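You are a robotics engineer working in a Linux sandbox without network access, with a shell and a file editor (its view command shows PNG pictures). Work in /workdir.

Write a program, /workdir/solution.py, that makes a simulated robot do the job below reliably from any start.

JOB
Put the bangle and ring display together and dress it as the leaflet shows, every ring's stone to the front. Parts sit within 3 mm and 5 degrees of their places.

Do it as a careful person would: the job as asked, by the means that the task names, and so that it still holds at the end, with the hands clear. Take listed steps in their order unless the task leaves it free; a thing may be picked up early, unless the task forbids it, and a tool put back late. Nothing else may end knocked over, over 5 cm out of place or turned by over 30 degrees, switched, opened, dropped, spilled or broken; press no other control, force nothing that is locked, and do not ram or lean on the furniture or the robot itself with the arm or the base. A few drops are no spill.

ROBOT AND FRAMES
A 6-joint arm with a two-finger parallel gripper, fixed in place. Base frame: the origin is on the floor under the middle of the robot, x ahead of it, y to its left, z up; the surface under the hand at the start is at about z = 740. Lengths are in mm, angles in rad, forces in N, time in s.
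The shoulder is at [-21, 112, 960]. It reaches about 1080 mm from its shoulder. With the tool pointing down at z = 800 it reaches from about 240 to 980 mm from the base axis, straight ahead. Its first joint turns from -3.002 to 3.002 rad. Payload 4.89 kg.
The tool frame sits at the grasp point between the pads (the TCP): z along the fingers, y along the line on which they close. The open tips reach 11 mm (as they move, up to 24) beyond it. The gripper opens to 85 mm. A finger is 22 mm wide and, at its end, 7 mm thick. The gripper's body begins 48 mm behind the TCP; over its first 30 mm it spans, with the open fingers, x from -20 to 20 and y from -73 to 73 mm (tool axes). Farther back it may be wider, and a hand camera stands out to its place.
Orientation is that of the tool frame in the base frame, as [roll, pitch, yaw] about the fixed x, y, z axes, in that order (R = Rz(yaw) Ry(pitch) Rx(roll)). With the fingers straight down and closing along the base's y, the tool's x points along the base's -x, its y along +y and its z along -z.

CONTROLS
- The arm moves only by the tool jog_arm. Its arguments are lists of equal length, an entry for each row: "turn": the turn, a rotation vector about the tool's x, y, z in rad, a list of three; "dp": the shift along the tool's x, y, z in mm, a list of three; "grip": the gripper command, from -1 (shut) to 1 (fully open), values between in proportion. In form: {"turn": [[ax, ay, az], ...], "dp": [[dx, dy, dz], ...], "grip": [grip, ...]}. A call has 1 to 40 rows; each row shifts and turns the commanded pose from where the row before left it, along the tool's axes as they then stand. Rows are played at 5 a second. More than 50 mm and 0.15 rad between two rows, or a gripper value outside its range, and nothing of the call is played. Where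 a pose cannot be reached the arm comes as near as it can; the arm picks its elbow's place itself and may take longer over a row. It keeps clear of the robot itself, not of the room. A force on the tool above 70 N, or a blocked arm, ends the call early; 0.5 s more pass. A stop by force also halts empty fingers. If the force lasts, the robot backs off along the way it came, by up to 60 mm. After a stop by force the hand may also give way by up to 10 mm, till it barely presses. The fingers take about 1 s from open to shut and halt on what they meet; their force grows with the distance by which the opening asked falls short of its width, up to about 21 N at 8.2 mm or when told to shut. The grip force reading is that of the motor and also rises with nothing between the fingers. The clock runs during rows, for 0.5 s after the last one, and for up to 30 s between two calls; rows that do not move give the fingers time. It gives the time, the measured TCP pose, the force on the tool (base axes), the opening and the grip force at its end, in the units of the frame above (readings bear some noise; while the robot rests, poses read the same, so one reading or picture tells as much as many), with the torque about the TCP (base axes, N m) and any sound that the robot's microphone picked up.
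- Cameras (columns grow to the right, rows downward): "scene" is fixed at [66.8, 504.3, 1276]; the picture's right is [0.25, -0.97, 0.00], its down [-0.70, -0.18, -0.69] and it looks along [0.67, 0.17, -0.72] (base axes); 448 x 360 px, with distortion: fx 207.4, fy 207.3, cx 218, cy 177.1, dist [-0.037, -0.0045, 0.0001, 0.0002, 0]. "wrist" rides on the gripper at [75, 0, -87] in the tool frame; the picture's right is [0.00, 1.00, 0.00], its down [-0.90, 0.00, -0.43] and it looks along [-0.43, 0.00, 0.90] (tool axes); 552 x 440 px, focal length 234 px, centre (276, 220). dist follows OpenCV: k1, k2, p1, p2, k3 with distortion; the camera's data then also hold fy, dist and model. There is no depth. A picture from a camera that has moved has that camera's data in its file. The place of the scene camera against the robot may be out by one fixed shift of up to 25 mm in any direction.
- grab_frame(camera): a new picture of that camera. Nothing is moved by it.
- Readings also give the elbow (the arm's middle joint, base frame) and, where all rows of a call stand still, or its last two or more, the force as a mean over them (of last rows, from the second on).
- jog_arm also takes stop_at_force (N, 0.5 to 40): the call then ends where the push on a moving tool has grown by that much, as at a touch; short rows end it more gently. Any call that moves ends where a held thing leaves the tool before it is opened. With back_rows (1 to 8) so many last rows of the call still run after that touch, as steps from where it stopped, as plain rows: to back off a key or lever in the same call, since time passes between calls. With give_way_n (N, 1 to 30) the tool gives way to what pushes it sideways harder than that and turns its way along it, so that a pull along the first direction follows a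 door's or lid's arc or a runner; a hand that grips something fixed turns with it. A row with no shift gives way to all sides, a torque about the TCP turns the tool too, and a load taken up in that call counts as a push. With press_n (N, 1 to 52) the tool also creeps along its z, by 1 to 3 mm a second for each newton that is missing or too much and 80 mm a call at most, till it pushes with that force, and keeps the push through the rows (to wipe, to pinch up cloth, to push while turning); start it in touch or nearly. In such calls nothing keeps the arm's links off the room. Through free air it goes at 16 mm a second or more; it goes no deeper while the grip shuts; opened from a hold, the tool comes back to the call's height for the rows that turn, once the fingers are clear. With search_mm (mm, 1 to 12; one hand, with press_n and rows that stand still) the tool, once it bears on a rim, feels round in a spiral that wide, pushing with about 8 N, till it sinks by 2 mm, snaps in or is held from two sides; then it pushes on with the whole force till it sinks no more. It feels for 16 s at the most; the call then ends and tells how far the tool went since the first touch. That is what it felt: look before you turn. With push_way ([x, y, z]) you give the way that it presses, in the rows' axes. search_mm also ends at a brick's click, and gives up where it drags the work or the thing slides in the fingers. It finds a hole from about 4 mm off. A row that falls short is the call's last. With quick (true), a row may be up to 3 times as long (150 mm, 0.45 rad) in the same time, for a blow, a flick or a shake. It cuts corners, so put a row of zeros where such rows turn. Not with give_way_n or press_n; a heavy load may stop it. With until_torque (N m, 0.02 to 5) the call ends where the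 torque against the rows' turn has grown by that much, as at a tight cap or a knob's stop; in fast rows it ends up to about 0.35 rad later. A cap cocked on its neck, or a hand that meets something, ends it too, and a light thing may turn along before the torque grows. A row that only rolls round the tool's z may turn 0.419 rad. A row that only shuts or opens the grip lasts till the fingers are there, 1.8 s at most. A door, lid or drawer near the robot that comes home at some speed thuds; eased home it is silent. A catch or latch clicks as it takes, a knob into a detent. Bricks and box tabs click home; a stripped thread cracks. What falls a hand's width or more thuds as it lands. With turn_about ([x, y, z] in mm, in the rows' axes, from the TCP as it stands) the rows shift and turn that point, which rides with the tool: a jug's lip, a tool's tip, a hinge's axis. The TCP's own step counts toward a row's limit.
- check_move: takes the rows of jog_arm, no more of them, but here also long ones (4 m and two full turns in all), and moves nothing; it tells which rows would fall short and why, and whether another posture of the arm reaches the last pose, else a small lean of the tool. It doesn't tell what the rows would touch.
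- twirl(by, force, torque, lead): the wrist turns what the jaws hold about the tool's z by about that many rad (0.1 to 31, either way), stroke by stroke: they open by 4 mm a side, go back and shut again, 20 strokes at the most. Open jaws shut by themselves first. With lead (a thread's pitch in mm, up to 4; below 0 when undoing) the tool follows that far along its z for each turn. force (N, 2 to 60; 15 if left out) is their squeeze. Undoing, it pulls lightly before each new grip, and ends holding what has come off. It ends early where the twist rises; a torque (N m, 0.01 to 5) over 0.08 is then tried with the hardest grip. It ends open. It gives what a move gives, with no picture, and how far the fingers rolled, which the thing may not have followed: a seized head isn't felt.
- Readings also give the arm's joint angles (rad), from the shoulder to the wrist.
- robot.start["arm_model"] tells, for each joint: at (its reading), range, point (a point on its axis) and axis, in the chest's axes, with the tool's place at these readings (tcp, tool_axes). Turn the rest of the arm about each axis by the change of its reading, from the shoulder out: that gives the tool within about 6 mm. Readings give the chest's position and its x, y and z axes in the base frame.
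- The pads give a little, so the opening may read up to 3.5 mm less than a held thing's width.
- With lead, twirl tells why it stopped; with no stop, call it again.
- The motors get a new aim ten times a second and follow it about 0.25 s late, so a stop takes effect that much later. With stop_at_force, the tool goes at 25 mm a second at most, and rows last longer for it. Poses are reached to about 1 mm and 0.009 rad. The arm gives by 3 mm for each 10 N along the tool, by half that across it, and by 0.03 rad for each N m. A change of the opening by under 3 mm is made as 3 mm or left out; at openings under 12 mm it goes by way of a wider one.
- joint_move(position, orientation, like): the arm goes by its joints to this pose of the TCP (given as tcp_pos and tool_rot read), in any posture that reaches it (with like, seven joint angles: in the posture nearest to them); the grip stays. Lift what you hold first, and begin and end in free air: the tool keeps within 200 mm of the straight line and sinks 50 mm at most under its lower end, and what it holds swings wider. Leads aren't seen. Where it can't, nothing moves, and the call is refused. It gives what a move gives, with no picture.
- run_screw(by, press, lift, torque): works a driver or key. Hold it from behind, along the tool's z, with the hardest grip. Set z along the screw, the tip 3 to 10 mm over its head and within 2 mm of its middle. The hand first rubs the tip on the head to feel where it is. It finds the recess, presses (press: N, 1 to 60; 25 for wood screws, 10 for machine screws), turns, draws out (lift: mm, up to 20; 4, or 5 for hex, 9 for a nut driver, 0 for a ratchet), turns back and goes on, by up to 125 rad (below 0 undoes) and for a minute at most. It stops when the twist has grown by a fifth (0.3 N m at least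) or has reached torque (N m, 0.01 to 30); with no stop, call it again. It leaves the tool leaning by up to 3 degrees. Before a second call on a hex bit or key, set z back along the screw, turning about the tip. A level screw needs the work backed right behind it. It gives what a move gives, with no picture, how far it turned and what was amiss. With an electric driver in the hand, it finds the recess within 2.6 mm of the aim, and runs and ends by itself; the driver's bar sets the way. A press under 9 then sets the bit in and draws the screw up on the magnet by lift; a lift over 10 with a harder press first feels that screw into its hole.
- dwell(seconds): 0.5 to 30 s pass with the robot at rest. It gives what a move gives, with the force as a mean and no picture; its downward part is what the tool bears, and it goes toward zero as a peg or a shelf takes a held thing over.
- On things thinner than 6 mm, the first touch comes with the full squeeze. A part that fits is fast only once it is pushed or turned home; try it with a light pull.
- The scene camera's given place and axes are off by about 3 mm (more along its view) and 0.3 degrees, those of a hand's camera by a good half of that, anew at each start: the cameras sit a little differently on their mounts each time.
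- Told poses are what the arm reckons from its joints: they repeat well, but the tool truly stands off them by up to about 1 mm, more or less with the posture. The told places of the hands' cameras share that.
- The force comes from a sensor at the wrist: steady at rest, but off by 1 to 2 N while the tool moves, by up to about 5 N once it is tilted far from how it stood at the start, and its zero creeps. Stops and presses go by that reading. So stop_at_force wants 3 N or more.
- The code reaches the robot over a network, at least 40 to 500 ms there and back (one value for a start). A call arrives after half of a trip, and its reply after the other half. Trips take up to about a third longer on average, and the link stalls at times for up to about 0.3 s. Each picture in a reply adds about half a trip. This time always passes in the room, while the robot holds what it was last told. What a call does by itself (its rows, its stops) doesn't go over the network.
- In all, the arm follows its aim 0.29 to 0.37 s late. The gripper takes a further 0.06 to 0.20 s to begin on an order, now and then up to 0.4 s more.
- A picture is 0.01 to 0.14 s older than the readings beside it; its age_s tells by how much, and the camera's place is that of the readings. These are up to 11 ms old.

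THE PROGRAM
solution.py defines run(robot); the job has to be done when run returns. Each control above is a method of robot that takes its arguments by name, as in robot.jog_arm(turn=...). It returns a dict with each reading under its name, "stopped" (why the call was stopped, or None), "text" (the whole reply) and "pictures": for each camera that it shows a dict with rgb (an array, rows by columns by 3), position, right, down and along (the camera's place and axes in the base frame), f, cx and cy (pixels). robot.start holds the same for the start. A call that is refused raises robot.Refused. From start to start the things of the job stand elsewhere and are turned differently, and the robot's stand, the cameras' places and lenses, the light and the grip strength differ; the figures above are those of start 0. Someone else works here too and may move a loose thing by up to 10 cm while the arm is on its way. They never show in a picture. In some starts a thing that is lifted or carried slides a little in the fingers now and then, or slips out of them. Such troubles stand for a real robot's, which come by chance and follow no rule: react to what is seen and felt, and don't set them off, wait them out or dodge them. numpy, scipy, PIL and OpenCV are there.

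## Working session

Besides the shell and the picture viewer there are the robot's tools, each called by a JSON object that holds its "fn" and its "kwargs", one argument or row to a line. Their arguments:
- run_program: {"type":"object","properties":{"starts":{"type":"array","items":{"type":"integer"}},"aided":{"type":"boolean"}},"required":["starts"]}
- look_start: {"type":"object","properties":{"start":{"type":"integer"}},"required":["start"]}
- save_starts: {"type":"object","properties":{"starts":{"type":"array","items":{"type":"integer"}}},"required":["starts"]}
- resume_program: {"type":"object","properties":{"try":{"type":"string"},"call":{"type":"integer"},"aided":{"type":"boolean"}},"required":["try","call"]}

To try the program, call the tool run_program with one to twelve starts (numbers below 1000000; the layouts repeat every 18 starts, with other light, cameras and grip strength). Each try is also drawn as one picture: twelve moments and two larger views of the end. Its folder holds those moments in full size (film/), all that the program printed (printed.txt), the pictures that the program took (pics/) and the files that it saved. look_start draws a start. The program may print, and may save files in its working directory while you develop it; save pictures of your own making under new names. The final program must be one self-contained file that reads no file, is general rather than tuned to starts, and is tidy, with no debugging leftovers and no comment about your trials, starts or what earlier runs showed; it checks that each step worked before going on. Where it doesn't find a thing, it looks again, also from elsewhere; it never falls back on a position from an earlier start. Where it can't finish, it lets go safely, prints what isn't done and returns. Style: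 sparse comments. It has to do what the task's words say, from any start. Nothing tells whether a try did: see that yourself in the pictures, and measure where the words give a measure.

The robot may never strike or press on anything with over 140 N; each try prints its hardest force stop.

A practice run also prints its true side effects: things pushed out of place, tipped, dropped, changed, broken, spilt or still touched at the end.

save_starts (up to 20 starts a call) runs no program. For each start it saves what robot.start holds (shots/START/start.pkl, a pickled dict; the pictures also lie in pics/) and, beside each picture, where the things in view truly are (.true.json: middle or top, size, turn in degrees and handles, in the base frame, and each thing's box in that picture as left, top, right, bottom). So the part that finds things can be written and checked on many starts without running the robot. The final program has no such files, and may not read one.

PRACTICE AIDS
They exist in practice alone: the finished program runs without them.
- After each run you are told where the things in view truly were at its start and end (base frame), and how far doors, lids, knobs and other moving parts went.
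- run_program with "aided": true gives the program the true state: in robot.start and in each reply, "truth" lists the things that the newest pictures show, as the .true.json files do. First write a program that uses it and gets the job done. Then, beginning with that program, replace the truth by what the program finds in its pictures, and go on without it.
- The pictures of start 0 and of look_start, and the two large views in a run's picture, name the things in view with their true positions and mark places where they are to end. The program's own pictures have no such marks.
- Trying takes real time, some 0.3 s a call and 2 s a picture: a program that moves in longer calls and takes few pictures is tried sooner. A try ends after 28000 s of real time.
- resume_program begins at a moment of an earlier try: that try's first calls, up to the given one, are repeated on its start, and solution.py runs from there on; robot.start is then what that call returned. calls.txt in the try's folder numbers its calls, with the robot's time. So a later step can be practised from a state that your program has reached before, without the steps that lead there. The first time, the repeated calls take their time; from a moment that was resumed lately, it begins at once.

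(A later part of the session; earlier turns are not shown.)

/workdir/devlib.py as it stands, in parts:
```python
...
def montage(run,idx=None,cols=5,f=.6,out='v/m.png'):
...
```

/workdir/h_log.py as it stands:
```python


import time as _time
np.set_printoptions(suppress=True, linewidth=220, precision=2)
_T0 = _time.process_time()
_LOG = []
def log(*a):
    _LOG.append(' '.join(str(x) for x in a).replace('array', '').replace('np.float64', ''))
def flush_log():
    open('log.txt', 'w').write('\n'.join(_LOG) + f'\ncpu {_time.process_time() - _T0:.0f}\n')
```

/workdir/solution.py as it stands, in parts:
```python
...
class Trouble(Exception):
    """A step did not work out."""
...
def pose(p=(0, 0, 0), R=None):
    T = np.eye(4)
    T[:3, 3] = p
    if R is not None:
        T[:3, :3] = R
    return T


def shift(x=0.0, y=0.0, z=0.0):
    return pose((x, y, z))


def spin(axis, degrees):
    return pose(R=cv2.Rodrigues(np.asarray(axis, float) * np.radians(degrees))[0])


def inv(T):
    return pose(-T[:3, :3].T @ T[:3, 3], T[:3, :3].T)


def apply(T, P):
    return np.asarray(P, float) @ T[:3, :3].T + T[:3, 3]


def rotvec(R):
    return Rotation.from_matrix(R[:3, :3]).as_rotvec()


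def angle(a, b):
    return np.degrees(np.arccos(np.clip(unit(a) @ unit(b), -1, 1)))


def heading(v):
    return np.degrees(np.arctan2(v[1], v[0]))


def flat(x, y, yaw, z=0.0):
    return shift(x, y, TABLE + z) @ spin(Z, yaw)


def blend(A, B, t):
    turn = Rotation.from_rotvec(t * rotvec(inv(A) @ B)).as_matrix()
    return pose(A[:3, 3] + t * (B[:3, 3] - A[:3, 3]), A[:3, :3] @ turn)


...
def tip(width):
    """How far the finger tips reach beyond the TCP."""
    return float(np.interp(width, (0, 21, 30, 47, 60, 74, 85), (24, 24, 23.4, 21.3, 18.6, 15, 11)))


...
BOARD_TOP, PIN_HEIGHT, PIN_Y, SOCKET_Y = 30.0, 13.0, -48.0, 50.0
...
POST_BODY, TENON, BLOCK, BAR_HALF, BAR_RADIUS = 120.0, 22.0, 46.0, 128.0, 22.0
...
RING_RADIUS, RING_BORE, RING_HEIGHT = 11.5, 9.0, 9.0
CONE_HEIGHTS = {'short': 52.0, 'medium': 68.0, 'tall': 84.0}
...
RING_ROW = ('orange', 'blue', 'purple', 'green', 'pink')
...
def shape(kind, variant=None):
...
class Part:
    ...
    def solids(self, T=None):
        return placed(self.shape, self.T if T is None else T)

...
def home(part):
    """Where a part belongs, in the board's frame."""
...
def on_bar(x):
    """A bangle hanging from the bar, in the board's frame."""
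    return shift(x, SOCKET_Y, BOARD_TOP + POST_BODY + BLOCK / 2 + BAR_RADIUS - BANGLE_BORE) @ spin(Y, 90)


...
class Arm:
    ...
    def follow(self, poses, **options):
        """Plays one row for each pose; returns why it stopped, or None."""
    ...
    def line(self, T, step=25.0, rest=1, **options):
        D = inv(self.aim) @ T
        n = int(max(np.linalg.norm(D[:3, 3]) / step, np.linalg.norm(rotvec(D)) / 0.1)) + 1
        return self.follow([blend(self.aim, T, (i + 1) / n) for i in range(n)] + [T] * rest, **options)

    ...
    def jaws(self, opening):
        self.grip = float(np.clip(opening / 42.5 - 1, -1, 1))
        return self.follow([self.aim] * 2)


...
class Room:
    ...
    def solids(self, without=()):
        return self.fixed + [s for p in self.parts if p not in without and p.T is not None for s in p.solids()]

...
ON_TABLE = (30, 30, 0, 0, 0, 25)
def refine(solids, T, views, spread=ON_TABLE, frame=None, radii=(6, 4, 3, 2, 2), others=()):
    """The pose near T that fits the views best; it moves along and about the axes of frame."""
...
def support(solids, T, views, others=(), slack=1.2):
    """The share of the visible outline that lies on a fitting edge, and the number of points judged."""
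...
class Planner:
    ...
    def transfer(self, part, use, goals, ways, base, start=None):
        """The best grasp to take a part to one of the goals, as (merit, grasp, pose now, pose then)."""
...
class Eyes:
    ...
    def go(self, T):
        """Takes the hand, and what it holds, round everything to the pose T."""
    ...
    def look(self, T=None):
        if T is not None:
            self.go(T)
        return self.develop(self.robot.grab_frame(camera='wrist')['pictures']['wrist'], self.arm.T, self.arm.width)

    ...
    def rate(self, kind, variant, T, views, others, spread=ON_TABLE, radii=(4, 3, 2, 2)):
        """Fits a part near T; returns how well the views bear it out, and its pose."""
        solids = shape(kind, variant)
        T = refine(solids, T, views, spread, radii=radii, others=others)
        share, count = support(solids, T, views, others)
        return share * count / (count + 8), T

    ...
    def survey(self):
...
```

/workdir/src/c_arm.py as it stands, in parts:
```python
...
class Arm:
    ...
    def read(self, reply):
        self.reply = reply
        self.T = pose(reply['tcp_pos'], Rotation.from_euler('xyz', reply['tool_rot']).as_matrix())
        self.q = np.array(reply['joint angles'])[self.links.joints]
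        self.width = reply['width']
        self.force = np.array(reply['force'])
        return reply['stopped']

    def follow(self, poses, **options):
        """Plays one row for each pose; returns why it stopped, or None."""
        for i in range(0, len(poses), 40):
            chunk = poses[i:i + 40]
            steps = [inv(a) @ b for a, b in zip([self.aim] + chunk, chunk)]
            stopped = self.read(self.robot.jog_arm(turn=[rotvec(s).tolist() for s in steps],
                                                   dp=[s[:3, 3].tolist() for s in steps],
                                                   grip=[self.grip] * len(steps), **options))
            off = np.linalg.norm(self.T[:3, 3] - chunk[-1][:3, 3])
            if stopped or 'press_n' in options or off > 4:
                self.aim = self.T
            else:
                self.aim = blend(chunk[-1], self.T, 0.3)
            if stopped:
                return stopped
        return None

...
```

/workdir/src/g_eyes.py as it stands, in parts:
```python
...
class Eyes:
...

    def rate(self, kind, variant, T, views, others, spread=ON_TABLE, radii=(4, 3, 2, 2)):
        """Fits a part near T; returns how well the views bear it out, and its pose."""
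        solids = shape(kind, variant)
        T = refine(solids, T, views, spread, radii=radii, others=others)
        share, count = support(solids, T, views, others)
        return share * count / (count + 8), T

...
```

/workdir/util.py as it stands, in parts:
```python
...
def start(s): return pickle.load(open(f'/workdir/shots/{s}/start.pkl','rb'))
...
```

View /workdir/v/m.png

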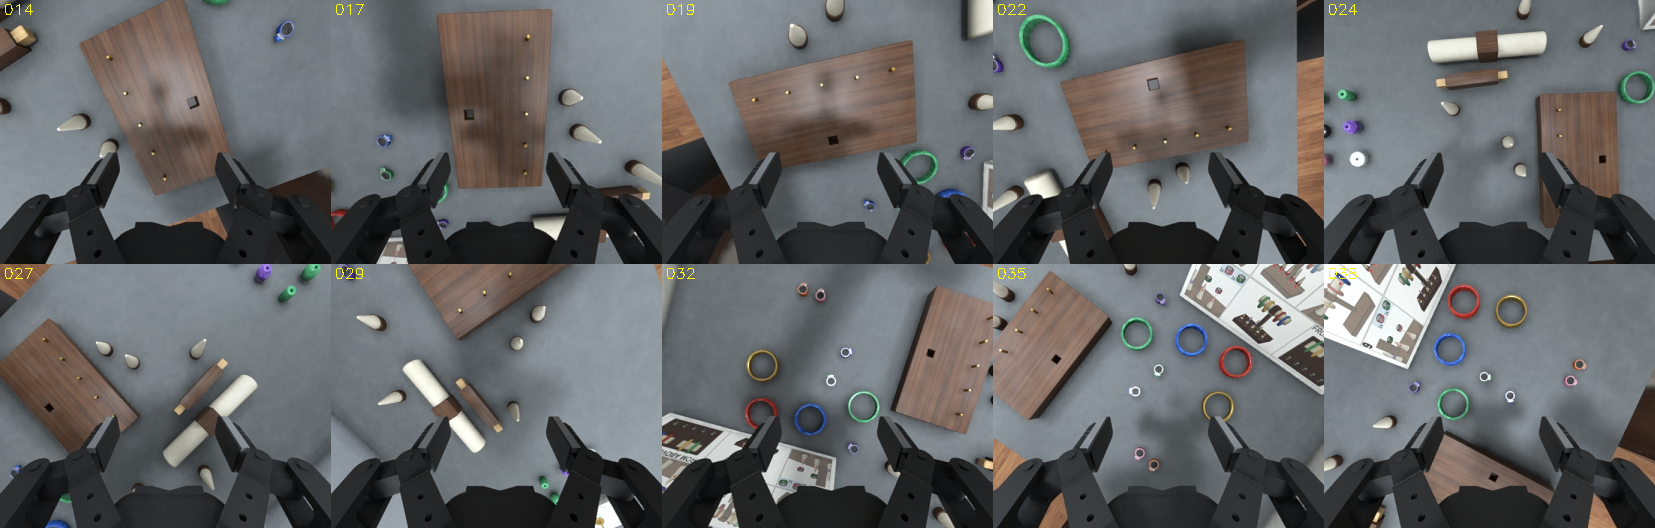

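```bash
cd /workdir; cat > src/h_hands.py <<'E'


# ---------------------------------------------------------------- handling

class NoPlan(Trouble):
    """No grasp serves both ends of a move."""


IN_HAND = {'post': (3, 0.5, 3, 0.5, 4, 0.5), 'bar': (3, 0.5, 3, 0.5, 4, 0.5), 'bangle': (3, 0.5, 3, 2, 8, 2),
           'cone': (2, 0.5, 2, 0.5, 5, 0.5), 'ring': (1.5, 0.5, 1.0, 1, 5, 10)}


class Hands(Eyes):
    """Picks things up and sets them down, looking before and after."""

    def settle(self, T):
        """Goes to a nearby pose and takes out what the arm misses it by."""
        for _ in range(3):
            if self.arm.line(T):
                raise Trouble('the hand met something')
            miss = inv(self.arm.T) @ T
            log('  settle', miss[:3, 3], np.degrees(rotvec(miss)))
            if np.linalg.norm(miss[:3, 3]) < 0.35 and np.linalg.norm(rotvec(miss)) < 0.005:
                break
            self.arm.aim = self.arm.T

    def sight(self, part, view):
        """Fits a resting part to the view; tells whether it is there."""
        others = self.room.solids((part,))
        if part.fitted or part.kind == 'bangle' and abs(part.T[2, 2]) < 0.5:
            share, T = self.rate(part.kind, part.variant, part.T, [view], others, (4, 4, 2, 4, 4, 4), (5, 3, 2, 2))
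        else:
            share, T = self.rate(part.kind, part.variant, part.T, [view], others, radii=(7, 5, 3, 2, 2))
        log(' sight', part, round(share, 2), (T - part.T)[:3, 3], np.degrees(rotvec(T @ inv(part.T))))
        if share > 0.4:
            part.T = T
        return share > 0.4

    def feel_hold(self, view):
        """Checks that the part is still held, and how."""
        part = self.held
        if abs(self.arm.width - self.grasp.span + 1.5) > 4:
            raise Trouble(f'the {part} is not in the fingers')
        pads = self.arm.T @ shift(z=tip(self.grasp.span) - 8)
        others = self.room.solids((part,))
        T = refine(part.shape, self.arm.T @ self.hold, [view], IN_HAND[part.kind], pads, (7, 5, 3, 2, 2), others)
        share, count = support(part.shape, T, [view], others)
        change = inv(pads) @ T @ inv(self.arm.T @ self.hold) @ pads
        log(' hold', part, 'w', self.arm.width, round(share, 2), count, change[:3, 3], np.degrees(rotvec(change)))
        self.hold = inv(self.arm.T) @ T

    def pick(self, part, use, goals, ways, base):
        """Takes the part up in a grasp that suits one of the goals, and returns that goal."""
        arm = self.arm
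        for _ in range(4):
            plan = self.planner.transfer(part, use, goals, ways, base)
            if plan is None:
                raise NoPlan(f'no grasp for the {part}')
            merit, grasp, part.T, goal = plan
            log('pick', part, use, round(merit, 1), 'tilt', round(angle((part.T @ grasp.at)[:3, 2], -Z)), round(angle((goal @ grasp.at)[:3, 2], -Z)))
            planned = part.T
            self.go(part.T @ grasp.at @ shift(z=-60))
            arm.jaws(grasp.opening)
            if self.sight(part, self.look()) and near(part, planned, 6):
                arm.line(part.T @ grasp.at @ shift(z=-30))
                if self.sight(part, self.look()) and near(part, planned, 6):
                    break
                arm.line(arm.aim @ shift(z=-30))
            if near(part, planned, 6):
                self.find(part)
        else:
            raise Trouble(f'the {part} does not stay where it is seen')
        T = part.T @ grasp.at
        self.settle(T @ shift(z=-30))
        if arm.line(T, stop_at_force=10) and np.linalg.norm((arm.T - T)[:3, 3]) > 2.5:
            arm.line(T @ shift(z=-60))
            raise Trouble(f'the hand met something on its way to the {part}')
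        log('  at', (inv(T) @ arm.T)[:3, 3], arm.force)
        arm.jaws(0)
        log('  shut', arm.width, arm.reply['grip_force'], arm.force)
        self.held, self.grasp, self.hold = part, grasp, inv(grasp.at)
        part.fitted = False
        self.feel_hold(self.look())
        return goal

    def lift(self, height=25.0):
        if self.arm.line(shift(z=height) @ self.arm.aim, step=8):
            raise Trouble(f'the {self.held} is stuck')
        log('  lifted', self.arm.force)
        self.feel_hold(self.look())

    def release(self):
        """Lets go and draws the hand back."""
        part, arm = self.held, self.arm
        part.T = arm.T @ self.hold
        self.held = None
        arm.jaws(self.grasp.opening)
        arm.line(arm.aim @ shift(z=-60), step=12)

    def carry(self, goal, way):
        """Brings the held part to a shift of way from its goal on the board; returns the goal's tool pose."""
        part = self.held
        for _ in range(3):
            T = self.board.T @ goal @ inv(self.hold)
            view = self.look(pose(way) @ T)
            self.feel_hold(view)
            self.sight_board(view)
            true = self.board.T @ goal @ inv(self.hold)
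            if np.linalg.norm((true - T)[:3, 3]) < 4:
                return true
        raise Trouble(f'the {part} does not keep still in the fingers')

    def sight_board(self, view):
        board = self.board
        others = self.room.solids((board, self.held))
        if self.held is not None:
            others += self.held.solids(self.arm.T @ self.hold)
        share, T = self.rate('board', None, board.T, [view], others, (3, 3, 0, 0, 0, 1))
        log(' board', round(share, 2), (T - board.T)[:3, 3], np.degrees(rotvec(T @ inv(board.T))))
        if share > 0.5:
            for part in self.kit:
                if part.fitted:
                    part.T = T @ inv(board.T) @ part.T
            board.T = T

    def plug(self, T, lead, force):
        """Lowers the held part onto its tenon or pin, lead deep, to the tool pose T."""
        arm = self.arm
        self.settle(shift(z=lead + 4) @ T)

        def push(force):
            stopped = arm.line(shift(z=-force / 3 - 1) @ T, step=3, stop_at_force=force)
            log('  push', force, stopped, (arm.T - T)[:3, 3], arm.force)
            return (arm.T - T)[2, 3]

        if push(6) > lead - 4:
            down = (arm.aim[:3, :3].T @ -Z).tolist()
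            arm.follow([arm.aim] * 2, press_n=12, search_mm=4, push_way=down)
            log('  search', arm.reply['text'], (arm.T - T)[:3, 3], arm.force)
            T = pose((arm.T - T)[:3, 3] * (1, 1, 0)) @ T
        left = push(force)
        self.feel_hold(self.look())
        return left


def near(part, T, tolerance):
    """Whether the part stands at T, to within tolerance at every point."""
    if part.kind in ('bangle', 'cone'):
        P = np.array([(0, 0, 0), (0, 0, 37.0)])
    else:
        P = part.skin
    return np.linalg.norm(apply(part.T, P) - apply(T, P), axis=1).max() < tolerance
E
cat > src/i_job.py <<'E'


# ---------------------------------------------------------------- the job

class Job(Hands):
    def fit_plugged(self, part, lead, base, force):
        way = (lead + 10) * Z
        goal = inv(self.board.T) @ self.pick(part, 'fit', [self.board.T @ home(part)], [way], base)
        self.lift()
        self.plug(self.carry(goal, way), lead, force)
        self.release()
        part.T, part.fitted = self.board.T @ goal, True
        self.inspect(part)

    def fit_bangle(self, part):
        board = self.board
        place = home(part)
        side = np.sign(place[0, 3])
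        ends = [on_bar(s * (BAR_HALF - 16)) for s in (side, -side)]
        for end in ends:
            way = board.T[:3, 0] * np.sign(end[0, 3]) * 38 + 9 * Z
            try:
                goal = inv(board.T) @ self.pick(part, 'hang', [board.T @ end], [way], [])
                break
            except NoPlan:
                continue
        self.lift()
        self.thread(goal, way)
        part.T, part.fitted = board.T @ goal, True
        goal = inv(board.T) @ self.pick(part, 'fit', [board.T @ place], [9 * Z], [])
        self.lift(8)
        if np.sign(end[0, 3]) != side:
            self.arm.line(pose(way * (1, 1, 0)) @ self.arm.aim, step=10)
            way = board.T[:3, 0] * side * (BAR_HALF + 22 - abs(place[0, 3])) + 9 * Z
            self.thread(goal, way)
        else:
            self.thread(goal, 9 * Z, False)
        part.T, part.fitted = board.T @ goal, True
        self.inspect(part)

    def thread(self, goal, way, carry=True):
        arm = self.arm
        T = self.carry(goal, way) if carry else self.board.T @ goal @ inv(self.hold)
        stopped = arm.line(shift(z=9) @ T, stop_at_force=5)
        log('  slid', stopped, arm.force)
        self.feel_hold(self.look())
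        T = self.board.T @ goal @ inv(self.hold)
        self.settle(shift(z=5) @ T)
        stopped = arm.line(shift(z=0.5) @ T, step=2, stop_at_force=3)
        log('  hung', stopped, (arm.T - T)[:3, 3], arm.force)
        self.release()

    def fit_ring(self, part):
        pin = RING_ROW.index(part.variant)
        cone = self.cones[pin]
        lead = BOARD_TOP + CONE_HEIGHTS[cone.variant] + RING_HEIGHT / 2 - home(part)[2, 3]
        way = (lead + 8) * Z
        goal = inv(self.board.T) @ self.pick(part, 'fit', [self.board.T @ home(part)], [way], [cone])
        self.lift()
        T = self.carry(goal, way)
        self.settle(shift(z=lead + 4) @ T)
        self.arm.line(shift(z=6) @ T, stop_at_force=4)
        stopped = self.arm.line(shift(z=-5) @ T, step=1.5, stop_at_force=3)
        log('  seated', stopped, (self.arm.T - T)[:3, 3], self.arm.force)
        self.feel_hold(self.look())
        self.release()
        part.T, part.fitted = self.board.T @ goal, True
        self.inspect(part)

    def inspect(self, part):
        self.sight(part, self.look())

    def steps(self):
        board = self.board
        yield self.post, lambda: self.fit_plugged(self.post, TENON, [board], 25)
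        yield self.bar, lambda: self.fit_plugged(self.bar, TENON, [self.post], 25)
        for bangle in self.bangles.values():
            yield bangle, lambda: self.fit_bangle(bangle)
        for cone in self.cones:
            yield cone, lambda: self.fit_plugged(cone, PIN_HEIGHT, [board], 15)
        for ring in self.rings:
            yield ring, lambda: self.fit_ring(ring)
E
cat > h_aided.py <<'E'

NAMES={'jade':'green','gilt':'gilt','carnelian':'red','lapis':'blue'}
class Spy:
    def __init__(self, robot):
        self._r = robot; self.start = robot.start; self.Refused = robot.Refused; self.truth = robot.start.get('truth'); self.n = 0
    def __getattr__(self, name):
        def call(**k):
            r = getattr(self._r, name)(**k)
            self.n += 1
            if name == 'grab_frame':
                self.truth = r.get('truth'); log(f'   [pic {self.n}]')
            elif r.get('sound') or 'heard' in r['text'] or 'sound' in r['text']:
                log('   SOUND', r.get('sound'), r['text'][-200:])
            return r
        return call

def true_of(truth, part):
    name = {'post': 'square post', 'bar': 'bangle bar', 'board': 'display board'}.get(part.kind)
    if part.kind == 'bangle': name = {v: k for k, v in NAMES.items()}[part.variant] + ' bangle'
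    if part.kind == 'cone': name = part.variant + ' ring cone'
    if part.kind == 'ring': name = part.variant + ' enamel ring'
    c = [t for t in truth or [] if t['name'] == name]
    if part.T is not None: c.sort(key=lambda t: np.linalg.norm(np.array(t['centre']) - part.T[:3, 3]))
    return c[0] if c else None

class Aided(Job):
    def find(self, part):
        t = true_of(self.robot.truth, part)
        log('FIND', part, t)
        raise Trouble('lost')
    def inspect(self, part):
        Job.inspect(self, part)
        t, b = true_of(self.robot.truth, part), true_of(self.robot.truth, self.board)
        if t: log(' TRUE', part, apply(inv(self.board.T), t['centre']), t['yaw'] - heading(self.board.T[:3, 0]), t.get('tilt'), 'home', home(part)[:3, 3])

def run(robot):
    import traceback
    robot = Spy(robot)
    J = Aided(robot)
    try:
        J.survey()
        for r in J.rings:
            t = true_of(robot.start['truth'], r)
            if t: r.T = flat(*t['centre'][:2], t['yaw'], 4.5) @ shift(y=3.9)
        _LOG.clear()
        for part, step in J.steps():
            step()
    except Exception:
        print(traceback.format_exc()[-500:])
    flush_log()
E
cat src/*.py h_log.py h_aided.py > solution.py
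```

```text
(no output)
```

{"fn": "run_program", "kwargs": {
  "starts": [1],
  "aided": true
}}

```text
start 1: the program ran to its end; ended at 250 s after 134 calls; force stops 0; side effects: red bangle is still touched; picture: runs/009_start1/film.png
truly, at the start (base frame, mm): display board middle [377.0, 512.0, 761.0], turned -45.0 degrees; square post middle [294.0, 810.0, 754.0], turned 29.0 degrees; bangle bar middle [484.0, 788.0, 763.0], turned 136.0 degrees; jade bangle middle [622.0, 489.0, 747.0], turned -50.0 degrees; gilt bangle middle [663.0, 298.0, 747.0], turned -22.0 degrees; carnelian bangle middle [733.0, 408.0, 747.0], turned -48.0 degrees; lapis bangle middle [556.0, 379.0, 747.0], turned -37.0 degrees; short ring cone middle [163.0, 591.0, 766.0], turned -69.0 degrees; orange enamel ring middle [448.0, 172.0, 744.0], turned 128.0 degrees; medium ring cone middle [437.0, 721.0, 774.0], turned 37.0 degrees; blue enamel ring middle [344.0, 288.0, 744.0], turned 36.0 degrees; tall ring cone middle [186.0, 782.0, 782.0], turned -114.0 degrees; purple enamel ring middle [546.0, 611.0, 744.0], turned -78.0 degrees; medium ring cone middle [210.0, 658.0, 774.0], turned -41.0 degrees; green enamel ring middle [512.0, 270.0, 744.0], turned -41.0 degrees; short ring cone middle [235.0, 428.0, 766.0], turned 49.0 degrees
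truly, at the end (base frame, mm): display board middle [377.0, 512.0, 761.0], turned -45.0 degrees; bangle bar middle [412.0, 548.0, 913.0], turned 136.0 degrees; jade bangle middle [622.0, 489.0, 747.0], turned -50.0 degrees; gilt bangle middle [375.0, 584.0, 902.0], turned 45.0 degrees; carnelian bangle middle [733.0, 408.0, 748.0], turned -48.0 degrees; lapis bangle middle [556.0, 379.0, 747.0], turned -37.0 degrees; short ring cone middle [163.0, 591.0, 766.0], turned -69.0 degrees; orange enamel ring middle [448.0, 172.0, 744.0], turned 128.0 degrees; medium ring cone middle [437.0, 721.0, 774.0], turned 37.0 degrees; blue enamel ring middle [344.0, 288.0, 744.0], turned 36.0 degrees; tall ring cone middle [186.0, 782.0, 782.0], turned -114.0 degrees; purple enamel ring middle [546.0, 611.0, 744.0], turned -78.0 degrees; medium ring cone middle [210.0, 658.0, 774.0], turned -41.0 degrees; green enamel ring middle [512.0, 270.0, 744.0], turned -41.0 degrees; short ring cone middle [235.0, 428.0, 766.0], turned 49.0 degrees; pink enamel ring middle [566.0, 203.0, 744.0], turned -54.0 degrees
          ~~~~~~~~~~~~~~~^^^^^^^^
  File "solution.py", line 1394, in fit_bangle
    goal = inv(board.T) @ self.pick(part, 'hang', [board.T @ end], [way], [])
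                          ~~~~~~~~~^^^^^^^^^^^^^^^^^^^^^^^^^^^^^^^^^^^^^^^^^^
  File "solution.py", line 1302, in pick
    self.feel_hold(self.look())
    ~~~~~~~~~~~~~~^^^^^^^^^^^^^
  File "solution.py", line 1262, in feel_hold
    raise Trouble(f'the {part} is not in the fingers')
<run_path>.Trouble: the red bangle is not in the fingers
```

```bash
cd /workdir; cat runs/009_start1/log.txt | cut -c1-260
```

```text
pick post fit 23.7 tilt 45 45
   [pic 32]
 sight post 0.85 [ 0.62 -1.16  0.  ] [-0.   -0.    0.06]
   [pic 34]
 sight post 0.81 [ 0.33 -0.48  0.  ] [ 0.   -0.   -0.11]
  settle [ 0.27 -0.44  0.22] [-0.05 -0.21 -0.04]
  settle [-0.45  0.89 -0.35] [0.12 0.19 0.08]
  settle [ 0.18 -0.22 -0.01] [0.12 0.19 0.08]
  at [-0.41  0.01  0.04] [0.  0.8 0. ]
  shut 28.1 38.6 [0.4 0.6 0.1]
   [pic 40]
 hold post w 28.1 0.95 130 [-0.19 -0.59  1.92] [ 0.05 -0.26 -0.18]
  lifted [-0.5  1.1 -0.7]
   [pic 42]
 hold post w 28.1 0.95 131 [ 0.16 -0.37 -0.64] [-0.16 -0.44  0.1 ]
   [pic 44]
 hold post w 28.1 0.6 135 [0.09 0.28 1.72] [0.   0.78 0.08]
 board 0.91 [-0.17  0.53  0.  ] [ 0.    0.   -0.04]
  settle [ 0.81 -0.82 -0.26] [0.1  0.19 0.2 ]
  settle [-0.08  0.38  0.35] [-0.27 -0.27 -0.17]
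  settle [-0.52  0.44  0.23] [0.29 0.36 0.28]
  push 6 stopped in row 11: the force on the tool changed by as much as was asked; the commanded pose now lies on the row's line, as far along as the tool got [ 0.72 -0.65  0.69] [1.9 0.3 1.4]
  push 25 stopped in row 5: the force on the tool changed by as much as was asked; the commanded pose now lies on the row's line, as far along as the tool got [0.82 0.15 0.49] [-0.4 -0.5  1.7]
   [pic 50]
 hold post w 28.1 0.26 105 [-0.32 -0.04  0.47] [-0.02  0.44  0.01]
   [pic 53]
 sight post 0.47 [ 2.79 -2.38  0.85] [-0.71 -0.51  0.55]
 TRUE post [-0.04 51.2  90.  ] -0.2202810083965261 0 home [ 0. 50. 90.]
pick bar fit 22.8 tilt 0 0
   [pic 56]
 sight bar 0.83 [ 0.56 -1.03  0.  ] [ 0.    0.   -0.05]
   [pic 58]
 sight bar 0.74 [ 0.25 -0.09  0.  ] [ 0.    0.   -0.08]
  settle [ 0.5  -0.3   0.58] [ 0.03  0.   -0.14]
  settle [-0.84 -0.25 -0.52] [ 0.03  0.   -0.14]
  settle [0.55 0.76 0.78] [ 0.03 -0.11  0.38]
  at [0.77 0.46 0.92] [-0.5  0.7  0.5]
  shut 46.1 38.9 [-0.1  0.8  0.6]
   [pic 64]
 hold bar w 46.1 0.81 135 [ 0.02 -0.75 -2.18] [-0.09 -0.06 -0.16]
  lifted [-0.3  0.4 -1.8]
   [pic 66]
 hold bar w 46.1 0.81 137 [0.2  0.   0.27] [-0.02 -0.01  0.02]
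   [pic 68]
 hold bar w 46.1 0.88 135 [-0.3  -0.09  0.08] [-0.    0.02  0.06]
 board 0.9 [ 0.03 -0.26  0.  ] [0.   0.   0.27]
  settle [ 0.14 -0.57  0.41] [-0.09 -0.12 -0.07]
  settle [ 0.06  0.21 -0.6 ] [ 0.03  0.45 -0.13]
  settle [-0.15  0.42  0.3 ] [-0.09 -0.06 -0.07]
  push 6 stopped in row 11: the force on the tool changed by as much as was asked; the commanded pose now lies on the row's line, as far along as the tool got [0.5  0.11 1.6 ] [-0.3  0.4  0.2]
  push 25 None [0.9  0.21 1.5 ] [-0.9 -4.1 21.1]
   [pic 74]
 hold bar w 46.1 0.84 134 [0.05 0.03 0.01] [-0.   -0.03 -0.09]
   [pic 77]
 sight bar 0.75 [ 0.76 -0.73  0.65] [ 0.92  0.11 -0.02]
 TRUE bar [  0.    51.36 173.  ] 179.51198331420494 0 home [  0.  50. 173.]
pick gilt bangle hang 23.8 tilt 45 47
   [pic 80]
 sight gilt bangle 0.54 [-0.34 -0.27  0.  ] [0.  0.  9.5]
   [pic 82]
 sight gilt bangle 0.43 [0.12 0.5  0.  ] [ 0.    0.   -1.86]
  settle [-0.27 -0.77  0.73] [-0.24 -0.09  0.15]
  settle [-0.13  0.17 -0.4 ] [0.41 0.31 0.03]
  settle [-0.18 -0.04 -0.32] [-0.22 -0.21  0.07]
  at [-0.32  0.05  0.09] [0.2 0.3 1. ]
  shut 74.8 37.3 [0.4 0.  0.8]
   [pic 88]
 hold gilt bangle w 74.8 0.54 245 [0.67 0.19 0.65] [ 1.36 -3.77  1.09]
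  lifted [-0.1  0.1 -0.4]
   [pic 90]
 hold gilt bangle w 74.8 0.65 243 [-0.29  0.26 -0.56] [0.35 1.7  0.02]
   [pic 93]
 hold gilt bangle w 74.8 0.75 266 [ 0.37 -0.52  0.98] [0.42 0.98 0.23]
 board 0.81 [ 2.29 -1.01  0.  ] [ 0.    0.   -0.05]
  slid None [ 0.6  0.7 -0.7]
   [pic 95]
 hold gilt bangle w 74.8 0.79 266 [ 0.23 -0.19 -0.09] [-0.11  0.1  -0.58]
  settle [-0.24  0.59 -0.05] [0.21 0.17 0.17]
  settle [-0.08 -0.53  0.05] [-0.1   0.06 -0.15]
  settle [-0.15 -0.55 -0.03] [-0.1   0.06 -0.15]
  hung None [-0.12 -0.07  0.55] [ 1.8 -0.1  0.3]
pick gilt bangle fit 23.8 tilt 15 15
   [pic 104]
 sight gilt bangle 0.66 [-2.7  -0.17  0.22] [-0.98 -1.46  1.98]
   [pic 106]
 sight gilt bangle 0.72 [ 0.2   0.41 -0.23] [-0.44  0.33  0.03]
  settle [ 0.65  0.16 -0.38] [-0.05  0.   -0.06]
  settle [-0.31  0.14  0.68] [-0.17  0.   -0.06]
  settle [-0.54  0.01 -0.28] [-0.05  0.   -0.06]
  at [-0.05  0.68  0.17] [-0.2  0.8 -0.4]
  shut 74.5 37.8 [ 0.3 -0.8  0.4]
   [pic 112]
 hold gilt bangle w 74.5 0.7 138 [-0.24 -0.45  0.92] [-0.64  0.86  1.29]
  lifted [-0.3  0.5 -0.8]
   [pic 114]
 hold gilt bangle w 74.5 0.77 173 [ 0.03 -0.08  0.61] [ 0.69 -0.45 -0.38]
  slid None [-1.2 -0.4 -0.9]
   [pic 116]
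 hold gilt bangle w 74.5 0.8 129 [ 0.22 -0.18 -0.19] [ 0.12  0.01 -0.29]
  settle [-0.23  0.54 -0.02] [-0.17 -0.26 -0.09]
  settle [ 0.71 -0.6   0.17] [0.35 0.24 0.05]
  settle [-0.37  0.16  0.29] [-0.17  0.24  0.05]
  hung stopped in row 4: the force on the tool changed by as much as was asked; the commanded pose now lies on the row's line, as far along as the tool got [-0.53  0.59  1.44] [ 0.3 -0.8  0.6]
   [pic 123]
 sight gilt bangle 0.82 [-0.91 -1.08  1.73] [ 0.2   0.56 -0.15]
 TRUE gilt bangle [-54.01  50.16 162.  ] 89.56193089926413 90 home [-54.   50.  162.5]
pick red bangle hang 23.0 tilt 45 47
   [pic 126]
 sight red bangle 0.64 [-2.19 -1.23  0.  ] [ 0.    0.   -4.53]
   [pic 128]
 sight red bangle 0.48 [1.12 0.26 0.  ] [0.   0.   1.36]
  settle [-0.37  0.34  0.06] [-0.09  0.08  0.06]
  settle [ 0.69 -0.84  0.13] [-0.17  0.08  0.14]
  settle [-0.45  0.23  0.26] [ 0.44 -0.26 -0.07]
  at [-0.6   0.05 -0.34] [-0.3  0.8  0.4]
  shut 76.8 37.3 [-0.5  1.   0.4]
   [pic 134]
cpu 23
```

View /workdir/runs/009_start1/film.png

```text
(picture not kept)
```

```bash
cd /workdir; python - <<'E'
s=open('src/h_hands.py').read()
a=s.index("    def settle("); b=s.index("    def sight(")
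s=s[:a]+'''    def settle(self, T):
        if self.arm.line(T, rest=2):
            raise Trouble('the hand met something')

'''+s[b:]
s=s.replace("if abs(self.arm.width - self.grasp.span + 1.5) > 4:","if abs(self.arm.width - self.grasp.span) > 5:")
s=s.replace("""        self.hold = inv(self.arm.T) @ T

    def pick""","""        if np.linalg.norm(change[:3, 3]) > 3.5 or np.linalg.norm(rotvec(change)) > 0.08:
            log('  SLID')
            self.hold = inv(self.arm.T) @ T

    def pick""")
s=s.replace("log('  push', force, stopped,","log('  push', force, bool(stopped),")
open('src/h_hands.py','w').write(s)
s=open('src/i_job.py').read()
s=s.replace("', stopped, ","', bool(stopped), ")
open('src/i_job.py','w').write(s)
s=open('src/c_arm.py').read()
s=s.replace("blend(chunk[-1], self.T, 0.3)","blend(chunk[-1], self.T, 0.15)")
open('src/c_arm.py','w').write(s)
s=open('h_aided.py').read()
s=s.replace("log(f'   [pic {self.n}]')","_LOG[-1:] = [(_LOG[-1] if _LOG else '') + f'  [next pic {self.n}]']")
open('h_aided.py','w').write(s)
E
cat src/*.py h_log.py h_aided.py > solution.py
```

```text
(no output)
```

{"fn": "run_program", "kwargs": {
  "starts": [1],
  "aided": true
}}

```text
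start 1: the program ran to its end; ended at 285 s after 156 calls; force stops 0; side effects: none; picture: runs/010_start1/film.png
truly, at the start (base frame, mm): display board middle [377.0, 512.0, 761.0], turned -45.0 degrees; square post middle [294.0, 810.0, 754.0], turned 29.0 degrees; bangle bar middle [484.0, 788.0, 763.0], turned 136.0 degrees; jade bangle middle [622.0, 489.0, 747.0], turned -50.0 degrees; gilt bangle middle [663.0, 298.0, 747.0], turned -22.0 degrees; carnelian bangle middle [733.0, 408.0, 747.0], turned -48.0 degrees; lapis bangle middle [556.0, 379.0, 747.0], turned -37.0 degrees; short ring cone middle [163.0, 591.0, 766.0], turned -69.0 degrees; orange enamel ring middle [448.0, 172.0, 744.0], turned 128.0 degrees; medium ring cone middle [437.0, 721.0, 774.0], turned 37.0 degrees; blue enamel ring middle [344.0, 288.0, 744.0], turned 36.0 degrees; tall ring cone middle [186.0, 782.0, 782.0], turned -114.0 degrees; purple enamel ring middle [546.0, 611.0, 744.0], turned -78.0 degrees; medium ring cone middle [210.0, 658.0, 774.0], turned -41.0 degrees; green enamel ring middle [512.0, 270.0, 744.0], turned -41.0 degrees; short ring cone middle [235.0, 428.0, 766.0], turned 49.0 degrees
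truly, at the end (base frame, mm): display board middle [377.0, 512.0, 761.0], turned -45.0 degrees; bangle bar middle [412.0, 548.0, 913.0], turned 134.0 degrees; jade bangle middle [622.0, 489.0, 747.0], turned -50.0 degrees; gilt bangle middle [379.0, 582.0, 902.0], turned 43.0 degrees; carnelian bangle middle [448.0, 510.0, 902.0], turned -136.0 degrees; lapis bangle middle [556.0, 379.0, 747.0], turned -37.0 degrees; short ring cone middle [163.0, 591.0, 766.0], turned -69.0 degrees; medium ring cone middle [437.0, 721.0, 774.0], turned 37.0 degrees; blue enamel ring middle [344.0, 288.0, 744.0], turned 36.0 degrees; tall ring cone middle [186.0, 782.0, 782.0], turned -114.0 degrees; medium ring cone middle [210.0, 658.0, 774.0], turned -41.0 degrees; green enamel ring middle [512.0, 270.0, 744.0], turned -41.0 degrees; short ring cone middle [235.0, 428.0, 766.0], turned 49.0 degrees; pink enamel ring middle [566.0, 203.0, 744.0], turned -54.0 degrees; leaflet middle [867.0, 509.0, 873.0], turned -49.0 degrees
in <lambda>
    yield bangle, lambda: self.fit_bangle(bangle)
                          ~~~~~~~~~~~~~~~^^^^^^^^
  File "solution.py", line 1389, in fit_bangle
    goal = inv(board.T) @ self.pick(part, 'hang', [board.T @ end], [way], [])
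                          ~~~~~~~~~^^^^^^^^^^^^^^^^^^^^^^^^^^^^^^^^^^^^^^^^^^
  File "solution.py", line 1291, in pick
    raise Trouble(f'the hand met something on its way to the {part}')
<run_path>.Trouble: the hand met something on its way to the green bangle
```

```bash
cd /workdir; sed -n '/pick red bangle hang/,$p' runs/010_start1/log.txt | grep -v '^  at\|lifted' | cut -c1-200
```

```text
pick red bangle hang 23.0 tilt 45 47  [next pic 114]
 sight red bangle 0.66 [-1.69 -0.41  0.  ] [  0.     0.   -11.25]  [next pic 116]
 sight red bangle 0.52 [ 0.63 -0.07  0.  ] [0.   0.   3.72]
  shut 75.7 38.2 [0.2 0.1 0.6]  [next pic 120]
 hold red bangle w 75.7 0.68 251 [ 2.22 -0.33  0.88] [ 0.53 -6.14  0.47]
  SLID
 hold red bangle w 75.7 0.64 238 [ 0.13  0.33 -2.69] [0.69 2.38 1.51]  [next pic 124]
 hold red bangle w 75.7 0.72 269 [ 0.7   0.56 -0.41] [-1.62  1.94 -2.24]
 board 0.79 [-3.07  1.98  0.  ] [ 0.    0.   -0.12]
  slid False [ 0.   1.3 -0.8]  [next pic 126]
 hold red bangle w 75.7 0.64 268 [ 0.94  0.69 -0.66] [-1.53  2.03 -2.6 ]
  hung False [ 0.81 -0.52  0.41] [-0.1  1.4  0.3]
pick red bangle fit 23.8 tilt 30 0  [next pic 133]
 sight red bangle 0.81 [-2.43 -1.43  1.23] [-0.03 -0.14 -0.84]  [next pic 135]
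 sight red bangle 0.77 [-0.   -0.18  0.41] [ 1.51 -1.37  0.22]
  shut 75.1 37.8 [-0.3 -0.3  0.4]  [next pic 139]
 hold red bangle w 75.1 0.71 159 [ 0.3   0.76 -0.35] [ 1.24 -0.92 -0.84]
 hold red bangle w 75.1 0.71 152 [ 0.04  0.8  -0.05] [ 0.71 -0.13 -0.58]
  slid False [ 0.3 -0.3 -0.8]  [next pic 143]
 hold red bangle w 75.1 0.73 133 [ 0.08  1.14 -0.49] [ 1.49 -0.85 -0.22]
  hung False [0.61 0.4  1.8 ] [ 0.  -0.3  2.4]  [next pic 148]
 sight red bangle 0.85 [-0.41 -0.71  1.6 ] [-1.12  0.34  0.13]
 TRUE red bangle [ 53.59  51.   163.  ] -90.19140620139359 90 home [ 54.   50.  162.5]
pick green bangle hang 22.9 tilt 45 47  [next pic 151]
 sight green bangle 0.46 [-0.98  0.26  0.  ] [0.   0.   7.33]  [next pic 153]
 sight green bangle 0.49 [ 0.45 -0.48  0.  ] [0.   0.   8.05]
cpu 18
```

```bash
cd /workdir; tail -8 runs/010_start1/calls.txt | cut -c1-400; ls runs/010_start1/pics | tail -6; python -c "
from devlib import *
montage('010_start1',[-3,-2,-1],3,1)"
```

```text
149 277.5 s jog_arm
150 278.6 s jog_arm
151 278.7 s grab_frame
152 280.2 s jog_arm
153 280.3 s grab_frame
154 282.0 s jog_arm
155 283.9 s jog_arm
156 285.3 s jog_arm
175_wrist.json
175_wrist.png
178_wrist.json
178_wrist.png
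181_wrist.json
181_wrist.png
```

View /workdir/v/m.png

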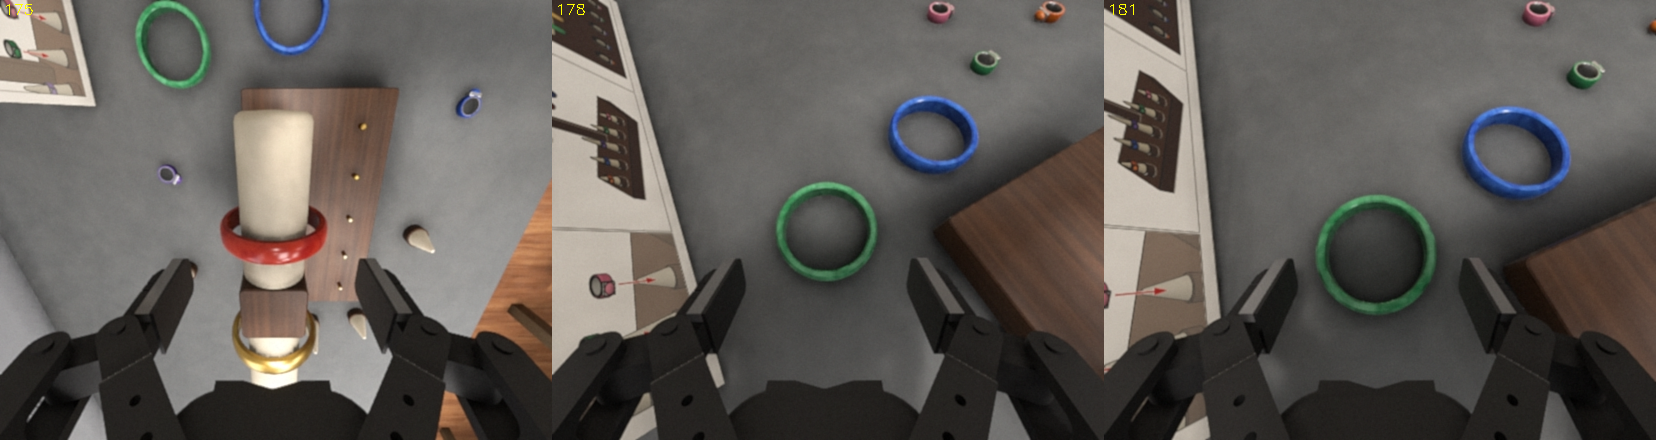

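View /workdir/runs/010_start1/film.png

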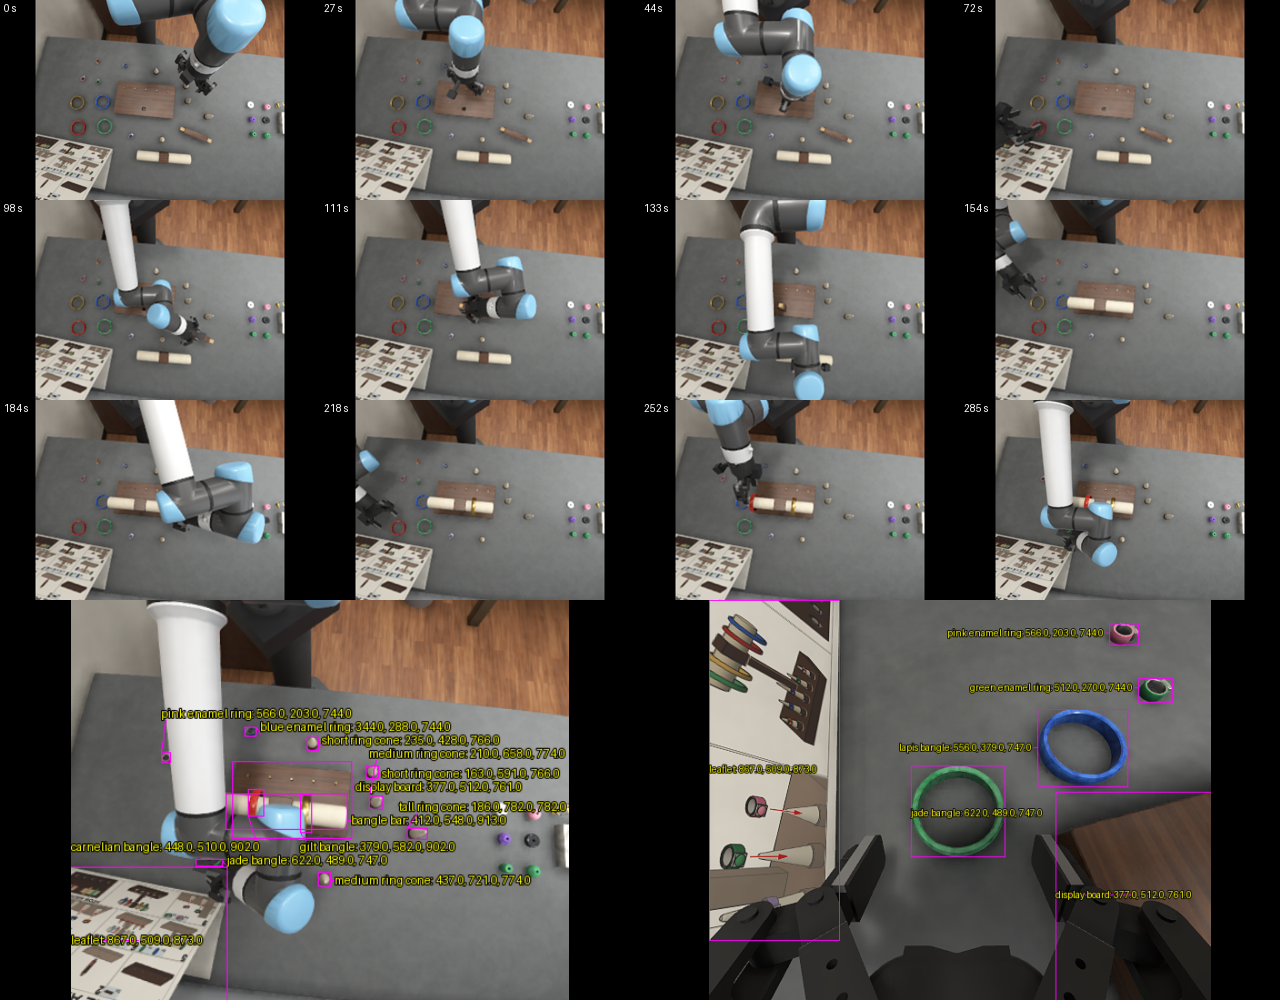

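```bash
cd /workdir; python - <<'E'
s=open('src/g_eyes.py').read()
s=s.replace('''    def rate(self, kind, variant, T, views, others, spread=ON_TABLE, radii=(4, 3, 2, 2)):
        """Fits a part near T; returns how well the views bear it out, and its pose."""
        solids = shape(kind, variant)
        T = refine(solids, T, views, spread, radii=radii, others=others)
''','''    def rate(self, kind, variant, guess, views, others, spread=ON_TABLE, radii=(4, 3, 2, 2), frame=None):
        """Fits a part near the guess; returns how well the views bear it out, and its pose."""
        solids = shape(kind, variant)
        T = refine(solids, guess, views, spread, frame, radii, others)
        if kind in ('bangle', 'cone'):
            T = T @ spin(Z, heading(T[:3, :3].T @ guess[:3, 0]))
''')
open('src/g_eyes.py','w').write(s)
s=open('src/h_hands.py').read()
s=s.replace('''        T = refine(part.shape, self.arm.T @ self.hold, [view], IN_HAND[part.kind], pads, (7, 5, 3, 2, 2), others)
        share, count = support(part.shape, T, [view], others)
''','''        share, T = self.rate(part.kind, part.variant, self.arm.T @ self.hold, [view], others, IN_HAND[part.kind], (7, 5, 3, 2, 2), pads)
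        count = np.round(support(part.shape, self.arm.T @ self.hold, [view], others, 2.5), 2)
''')
s=s.replace("np.linalg.norm(rotvec(change)) > 0.08:","np.linalg.norm(rotvec(change)) > 0.15:")
a=s.index("        if share > 0.5:\n            for part in self.kit"); b=s.index("    def plug(")
s=s[:a]+"        log('   was', support(board.shape, board.T, [view], others, 2.0))\n\n"+s[b:]
open('src/h_hands.py','w').write(s)
E
cat src/*.py h_log.py h_aided.py > solution.py
```

```text
(no output)
```

{"fn": "run_program", "kwargs": {
  "starts": [1,2],
  "aided": true
}}

```text
start 1: the program ran to its end; ended at 275 s after 132 calls; force stops 0; side effects: none; picture: runs/011_start1/film.png
truly, at the start (base frame, mm): display board middle [377.0, 512.0, 761.0], turned -45.0 degrees; square post middle [294.0, 810.0, 754.0], turned 29.0 degrees; bangle bar middle [484.0, 788.0, 763.0], turned 136.0 degrees; jade bangle middle [622.0, 489.0, 747.0], turned -50.0 degrees; gilt bangle middle [663.0, 298.0, 747.0], turned -22.0 degrees; carnelian bangle middle [733.0, 408.0, 747.0], turned -48.0 degrees; lapis bangle middle [556.0, 379.0, 747.0], turned -37.0 degrees; short ring cone middle [163.0, 591.0, 766.0], turned -69.0 degrees; orange enamel ring middle [448.0, 172.0, 744.0], turned 128.0 degrees; medium ring cone middle [437.0, 721.0, 774.0], turned 37.0 degrees; blue enamel ring middle [344.0, 288.0, 744.0], turned 36.0 degrees; tall ring cone middle [186.0, 782.0, 782.0], turned -114.0 degrees; purple enamel ring middle [546.0, 611.0, 744.0], turned -78.0 degrees; medium ring cone middle [210.0, 658.0, 774.0], turned -41.0 degrees; green enamel ring middle [512.0, 270.0, 744.0], turned -41.0 degrees; short ring cone middle [235.0, 428.0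, 766.0], turned 49.0 degrees
truly, at the end (base frame, mm): display board middle [376.0, 510.0, 761.0], turned -45.0 degrees; square post middle [411.0, 545.0, 830.0], turned 45.0 degrees; bangle bar middle [411.0, 545.0, 913.0], turned 135.0 degrees; jade bangle middle [622.0, 489.0, 747.0], turned -50.0 degrees; gilt bangle middle [372.0, 584.0, 902.0], turned -135.0 degrees; carnelian bangle middle [485.0, 474.0, 903.0], turned -134.0 degrees; lapis bangle middle [556.0, 379.0, 747.0], turned -37.0 degrees; short ring cone middle [163.0, 591.0, 766.0], turned -69.0 degrees; medium ring cone middle [437.0, 721.0, 774.0], turned 37.0 degrees; blue enamel ring middle [344.0, 288.0, 744.0], turned 36.0 degrees; tall ring cone middle [186.0, 782.0, 782.0], turned -114.0 degrees; purple enamel ring middle [546.0, 611.0, 744.0], turned -78.0 degrees; medium ring cone middle [210.0, 658.0, 774.0], turned -41.0 degrees; green enamel ring middle [512.0, 270.0, 744.0], turned -41.0 degrees; short ring cone middle [235.0, 428.0, 766.0], turned 49.0 degrees; pink enamel ring middle [566.0, 203.0, 744.0], turned -54.0 degrees
1442, in <lambda>
    yield bangle, lambda: self.fit_bangle(bangle)
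                          ~~~~~~~~~~~~~~~^^^^^^^^
  File "solution.py", line 1394, in fit_bangle
    goal = inv(board.T) @ self.pick(part, 'fit', [board.T @ place], [9 * Z], [])
                          ~~~~~~~~~^^^^^^^^^^^^^^^^^^^^^^^^^^^^^^^^^^^^^^^^^^^^^
  File "solution.py", line 1286, in pick
    self.find(part)
    ~~~~~~~~~^^^^^^
  File "solution.py", line 1486, in find
    raise Trouble('lost')
<run_path>.Trouble: lost

start 2: the program ran to its end; ended at 599 s after 336 calls; force stops 0; side effects: none; picture: runs/011_start2/film.png
truly, at the start (base frame, mm): display board middle [365.0, 446.0, 761.0], turned -52.0 degrees; square post middle [252.0, 710.0, 754.0], turned 36.0 degrees; bangle bar middle [459.0, 785.0, 763.0], turned 121.0 degrees; jade bangle middle [638.0, 393.0, 747.0], turned -50.0 degrees; gilt bangle middle [661.0, 244.0, 747.0], turned -41.0 degrees; carnelian bangle middle [716.0, 323.0, 747.0], turned -45.0 degrees; lapis bangle middle [555.0, 317.0, 747.0], turned -46.0 degrees; short ring cone middle [409.0, 683.0, 766.0], turned 170.0 degrees; orange enamel ring middle [472.0, 136.0, 744.0], turned 3.0 degrees; medium ring cone middle [202.0, 608.0, 774.0], turned 152.0 degrees; blue enamel ring middle [347.0, 220.0, 744.0], turned 1.0 degrees; tall ring cone middle [258.0, 853.0, 782.0], turned -127.0 degrees; purple enamel ring middle [537.0, 593.0, 744.0], turned 60.0 degrees; medium ring cone middle [44.0, 730.0, 774.0], turned 54.0 degrees; green enamel ring middle [456.0, 221.0, 744.0], turned -78.0 degrees; short ring cone middle [481.0, 624.0, 766.0], turned -22.0 degrees
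truly, at the end (base frame, mm): display board middle [365.0, 446.0, 761.0], turned -52.0 degrees; square post middle [404.0, 478.0, 830.0], turned -52.0 degrees; bangle bar middle [404.0, 478.0, 913.0], turned 128.0 degrees; jade bangle middle [347.0, 550.0, 903.0], turned -142.0 degrees; gilt bangle middle [371.0, 520.0, 902.0], turned 38.0 degrees; carnelian bangle middle [438.0, 435.0, 902.0], turned -142.0 degrees; lapis bangle middle [464.0, 402.0, 902.0], turned -142.0 degrees; short ring cone middle [397.0, 329.0, 796.0], turned 118.0 degrees; orange enamel ring middle [472.0, 136.0, 744.0], turned 3.0 degrees; medium ring cone middle [362.0, 373.0, 804.0], turned 160.0 degrees; blue enamel ring middle [347.0, 220.0, 744.0], turned 1.0 degrees; tall ring cone middle [327.0, 417.0, 812.0], turned -28.0 degrees; purple enamel ring middle [537.0, 593.0, 744.0], turned 60.0 degrees; medium ring cone middle [292.0, 461.0, 804.0], turned -12.0 degrees; green enamel ring middle [456.0, 221.0, 744.0], turned -78.0 degrees; short ring cone middle [258.0, 504.0, 796.0], turned 16.0 degrees
  yield ring, lambda: self.fit_ring(ring)
                        ~~~~~~~~~~~~~^^^^^^
  File "solution.py", line 1422, in fit_ring
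    goal = inv(self.board.T) @ self.pick(part, 'fit', [self.board.T @ home(part)], [way], [cone])
                               ~~~~~~~~~^^^^^^^^^^^^^^^^^^^^^^^^^^^^^^^^^^^^^^^^^^^^^^^^^^^^^^^^^
  File "solution.py", line 1286, in pick
    self.find(part)
    ~~~~~~~~~^^^^^^
  File "solution.py", line 1486, in find
    raise Trouble('lost')
<run_path>.Trouble: lost
```

```bash
cd /workdir; sed -n '/pick short cone/,$p' runs/011_start1/log.txt | grep -v '^  at\|lifted' | cut -c1-170 | head -120
```

```text
(no output)
```

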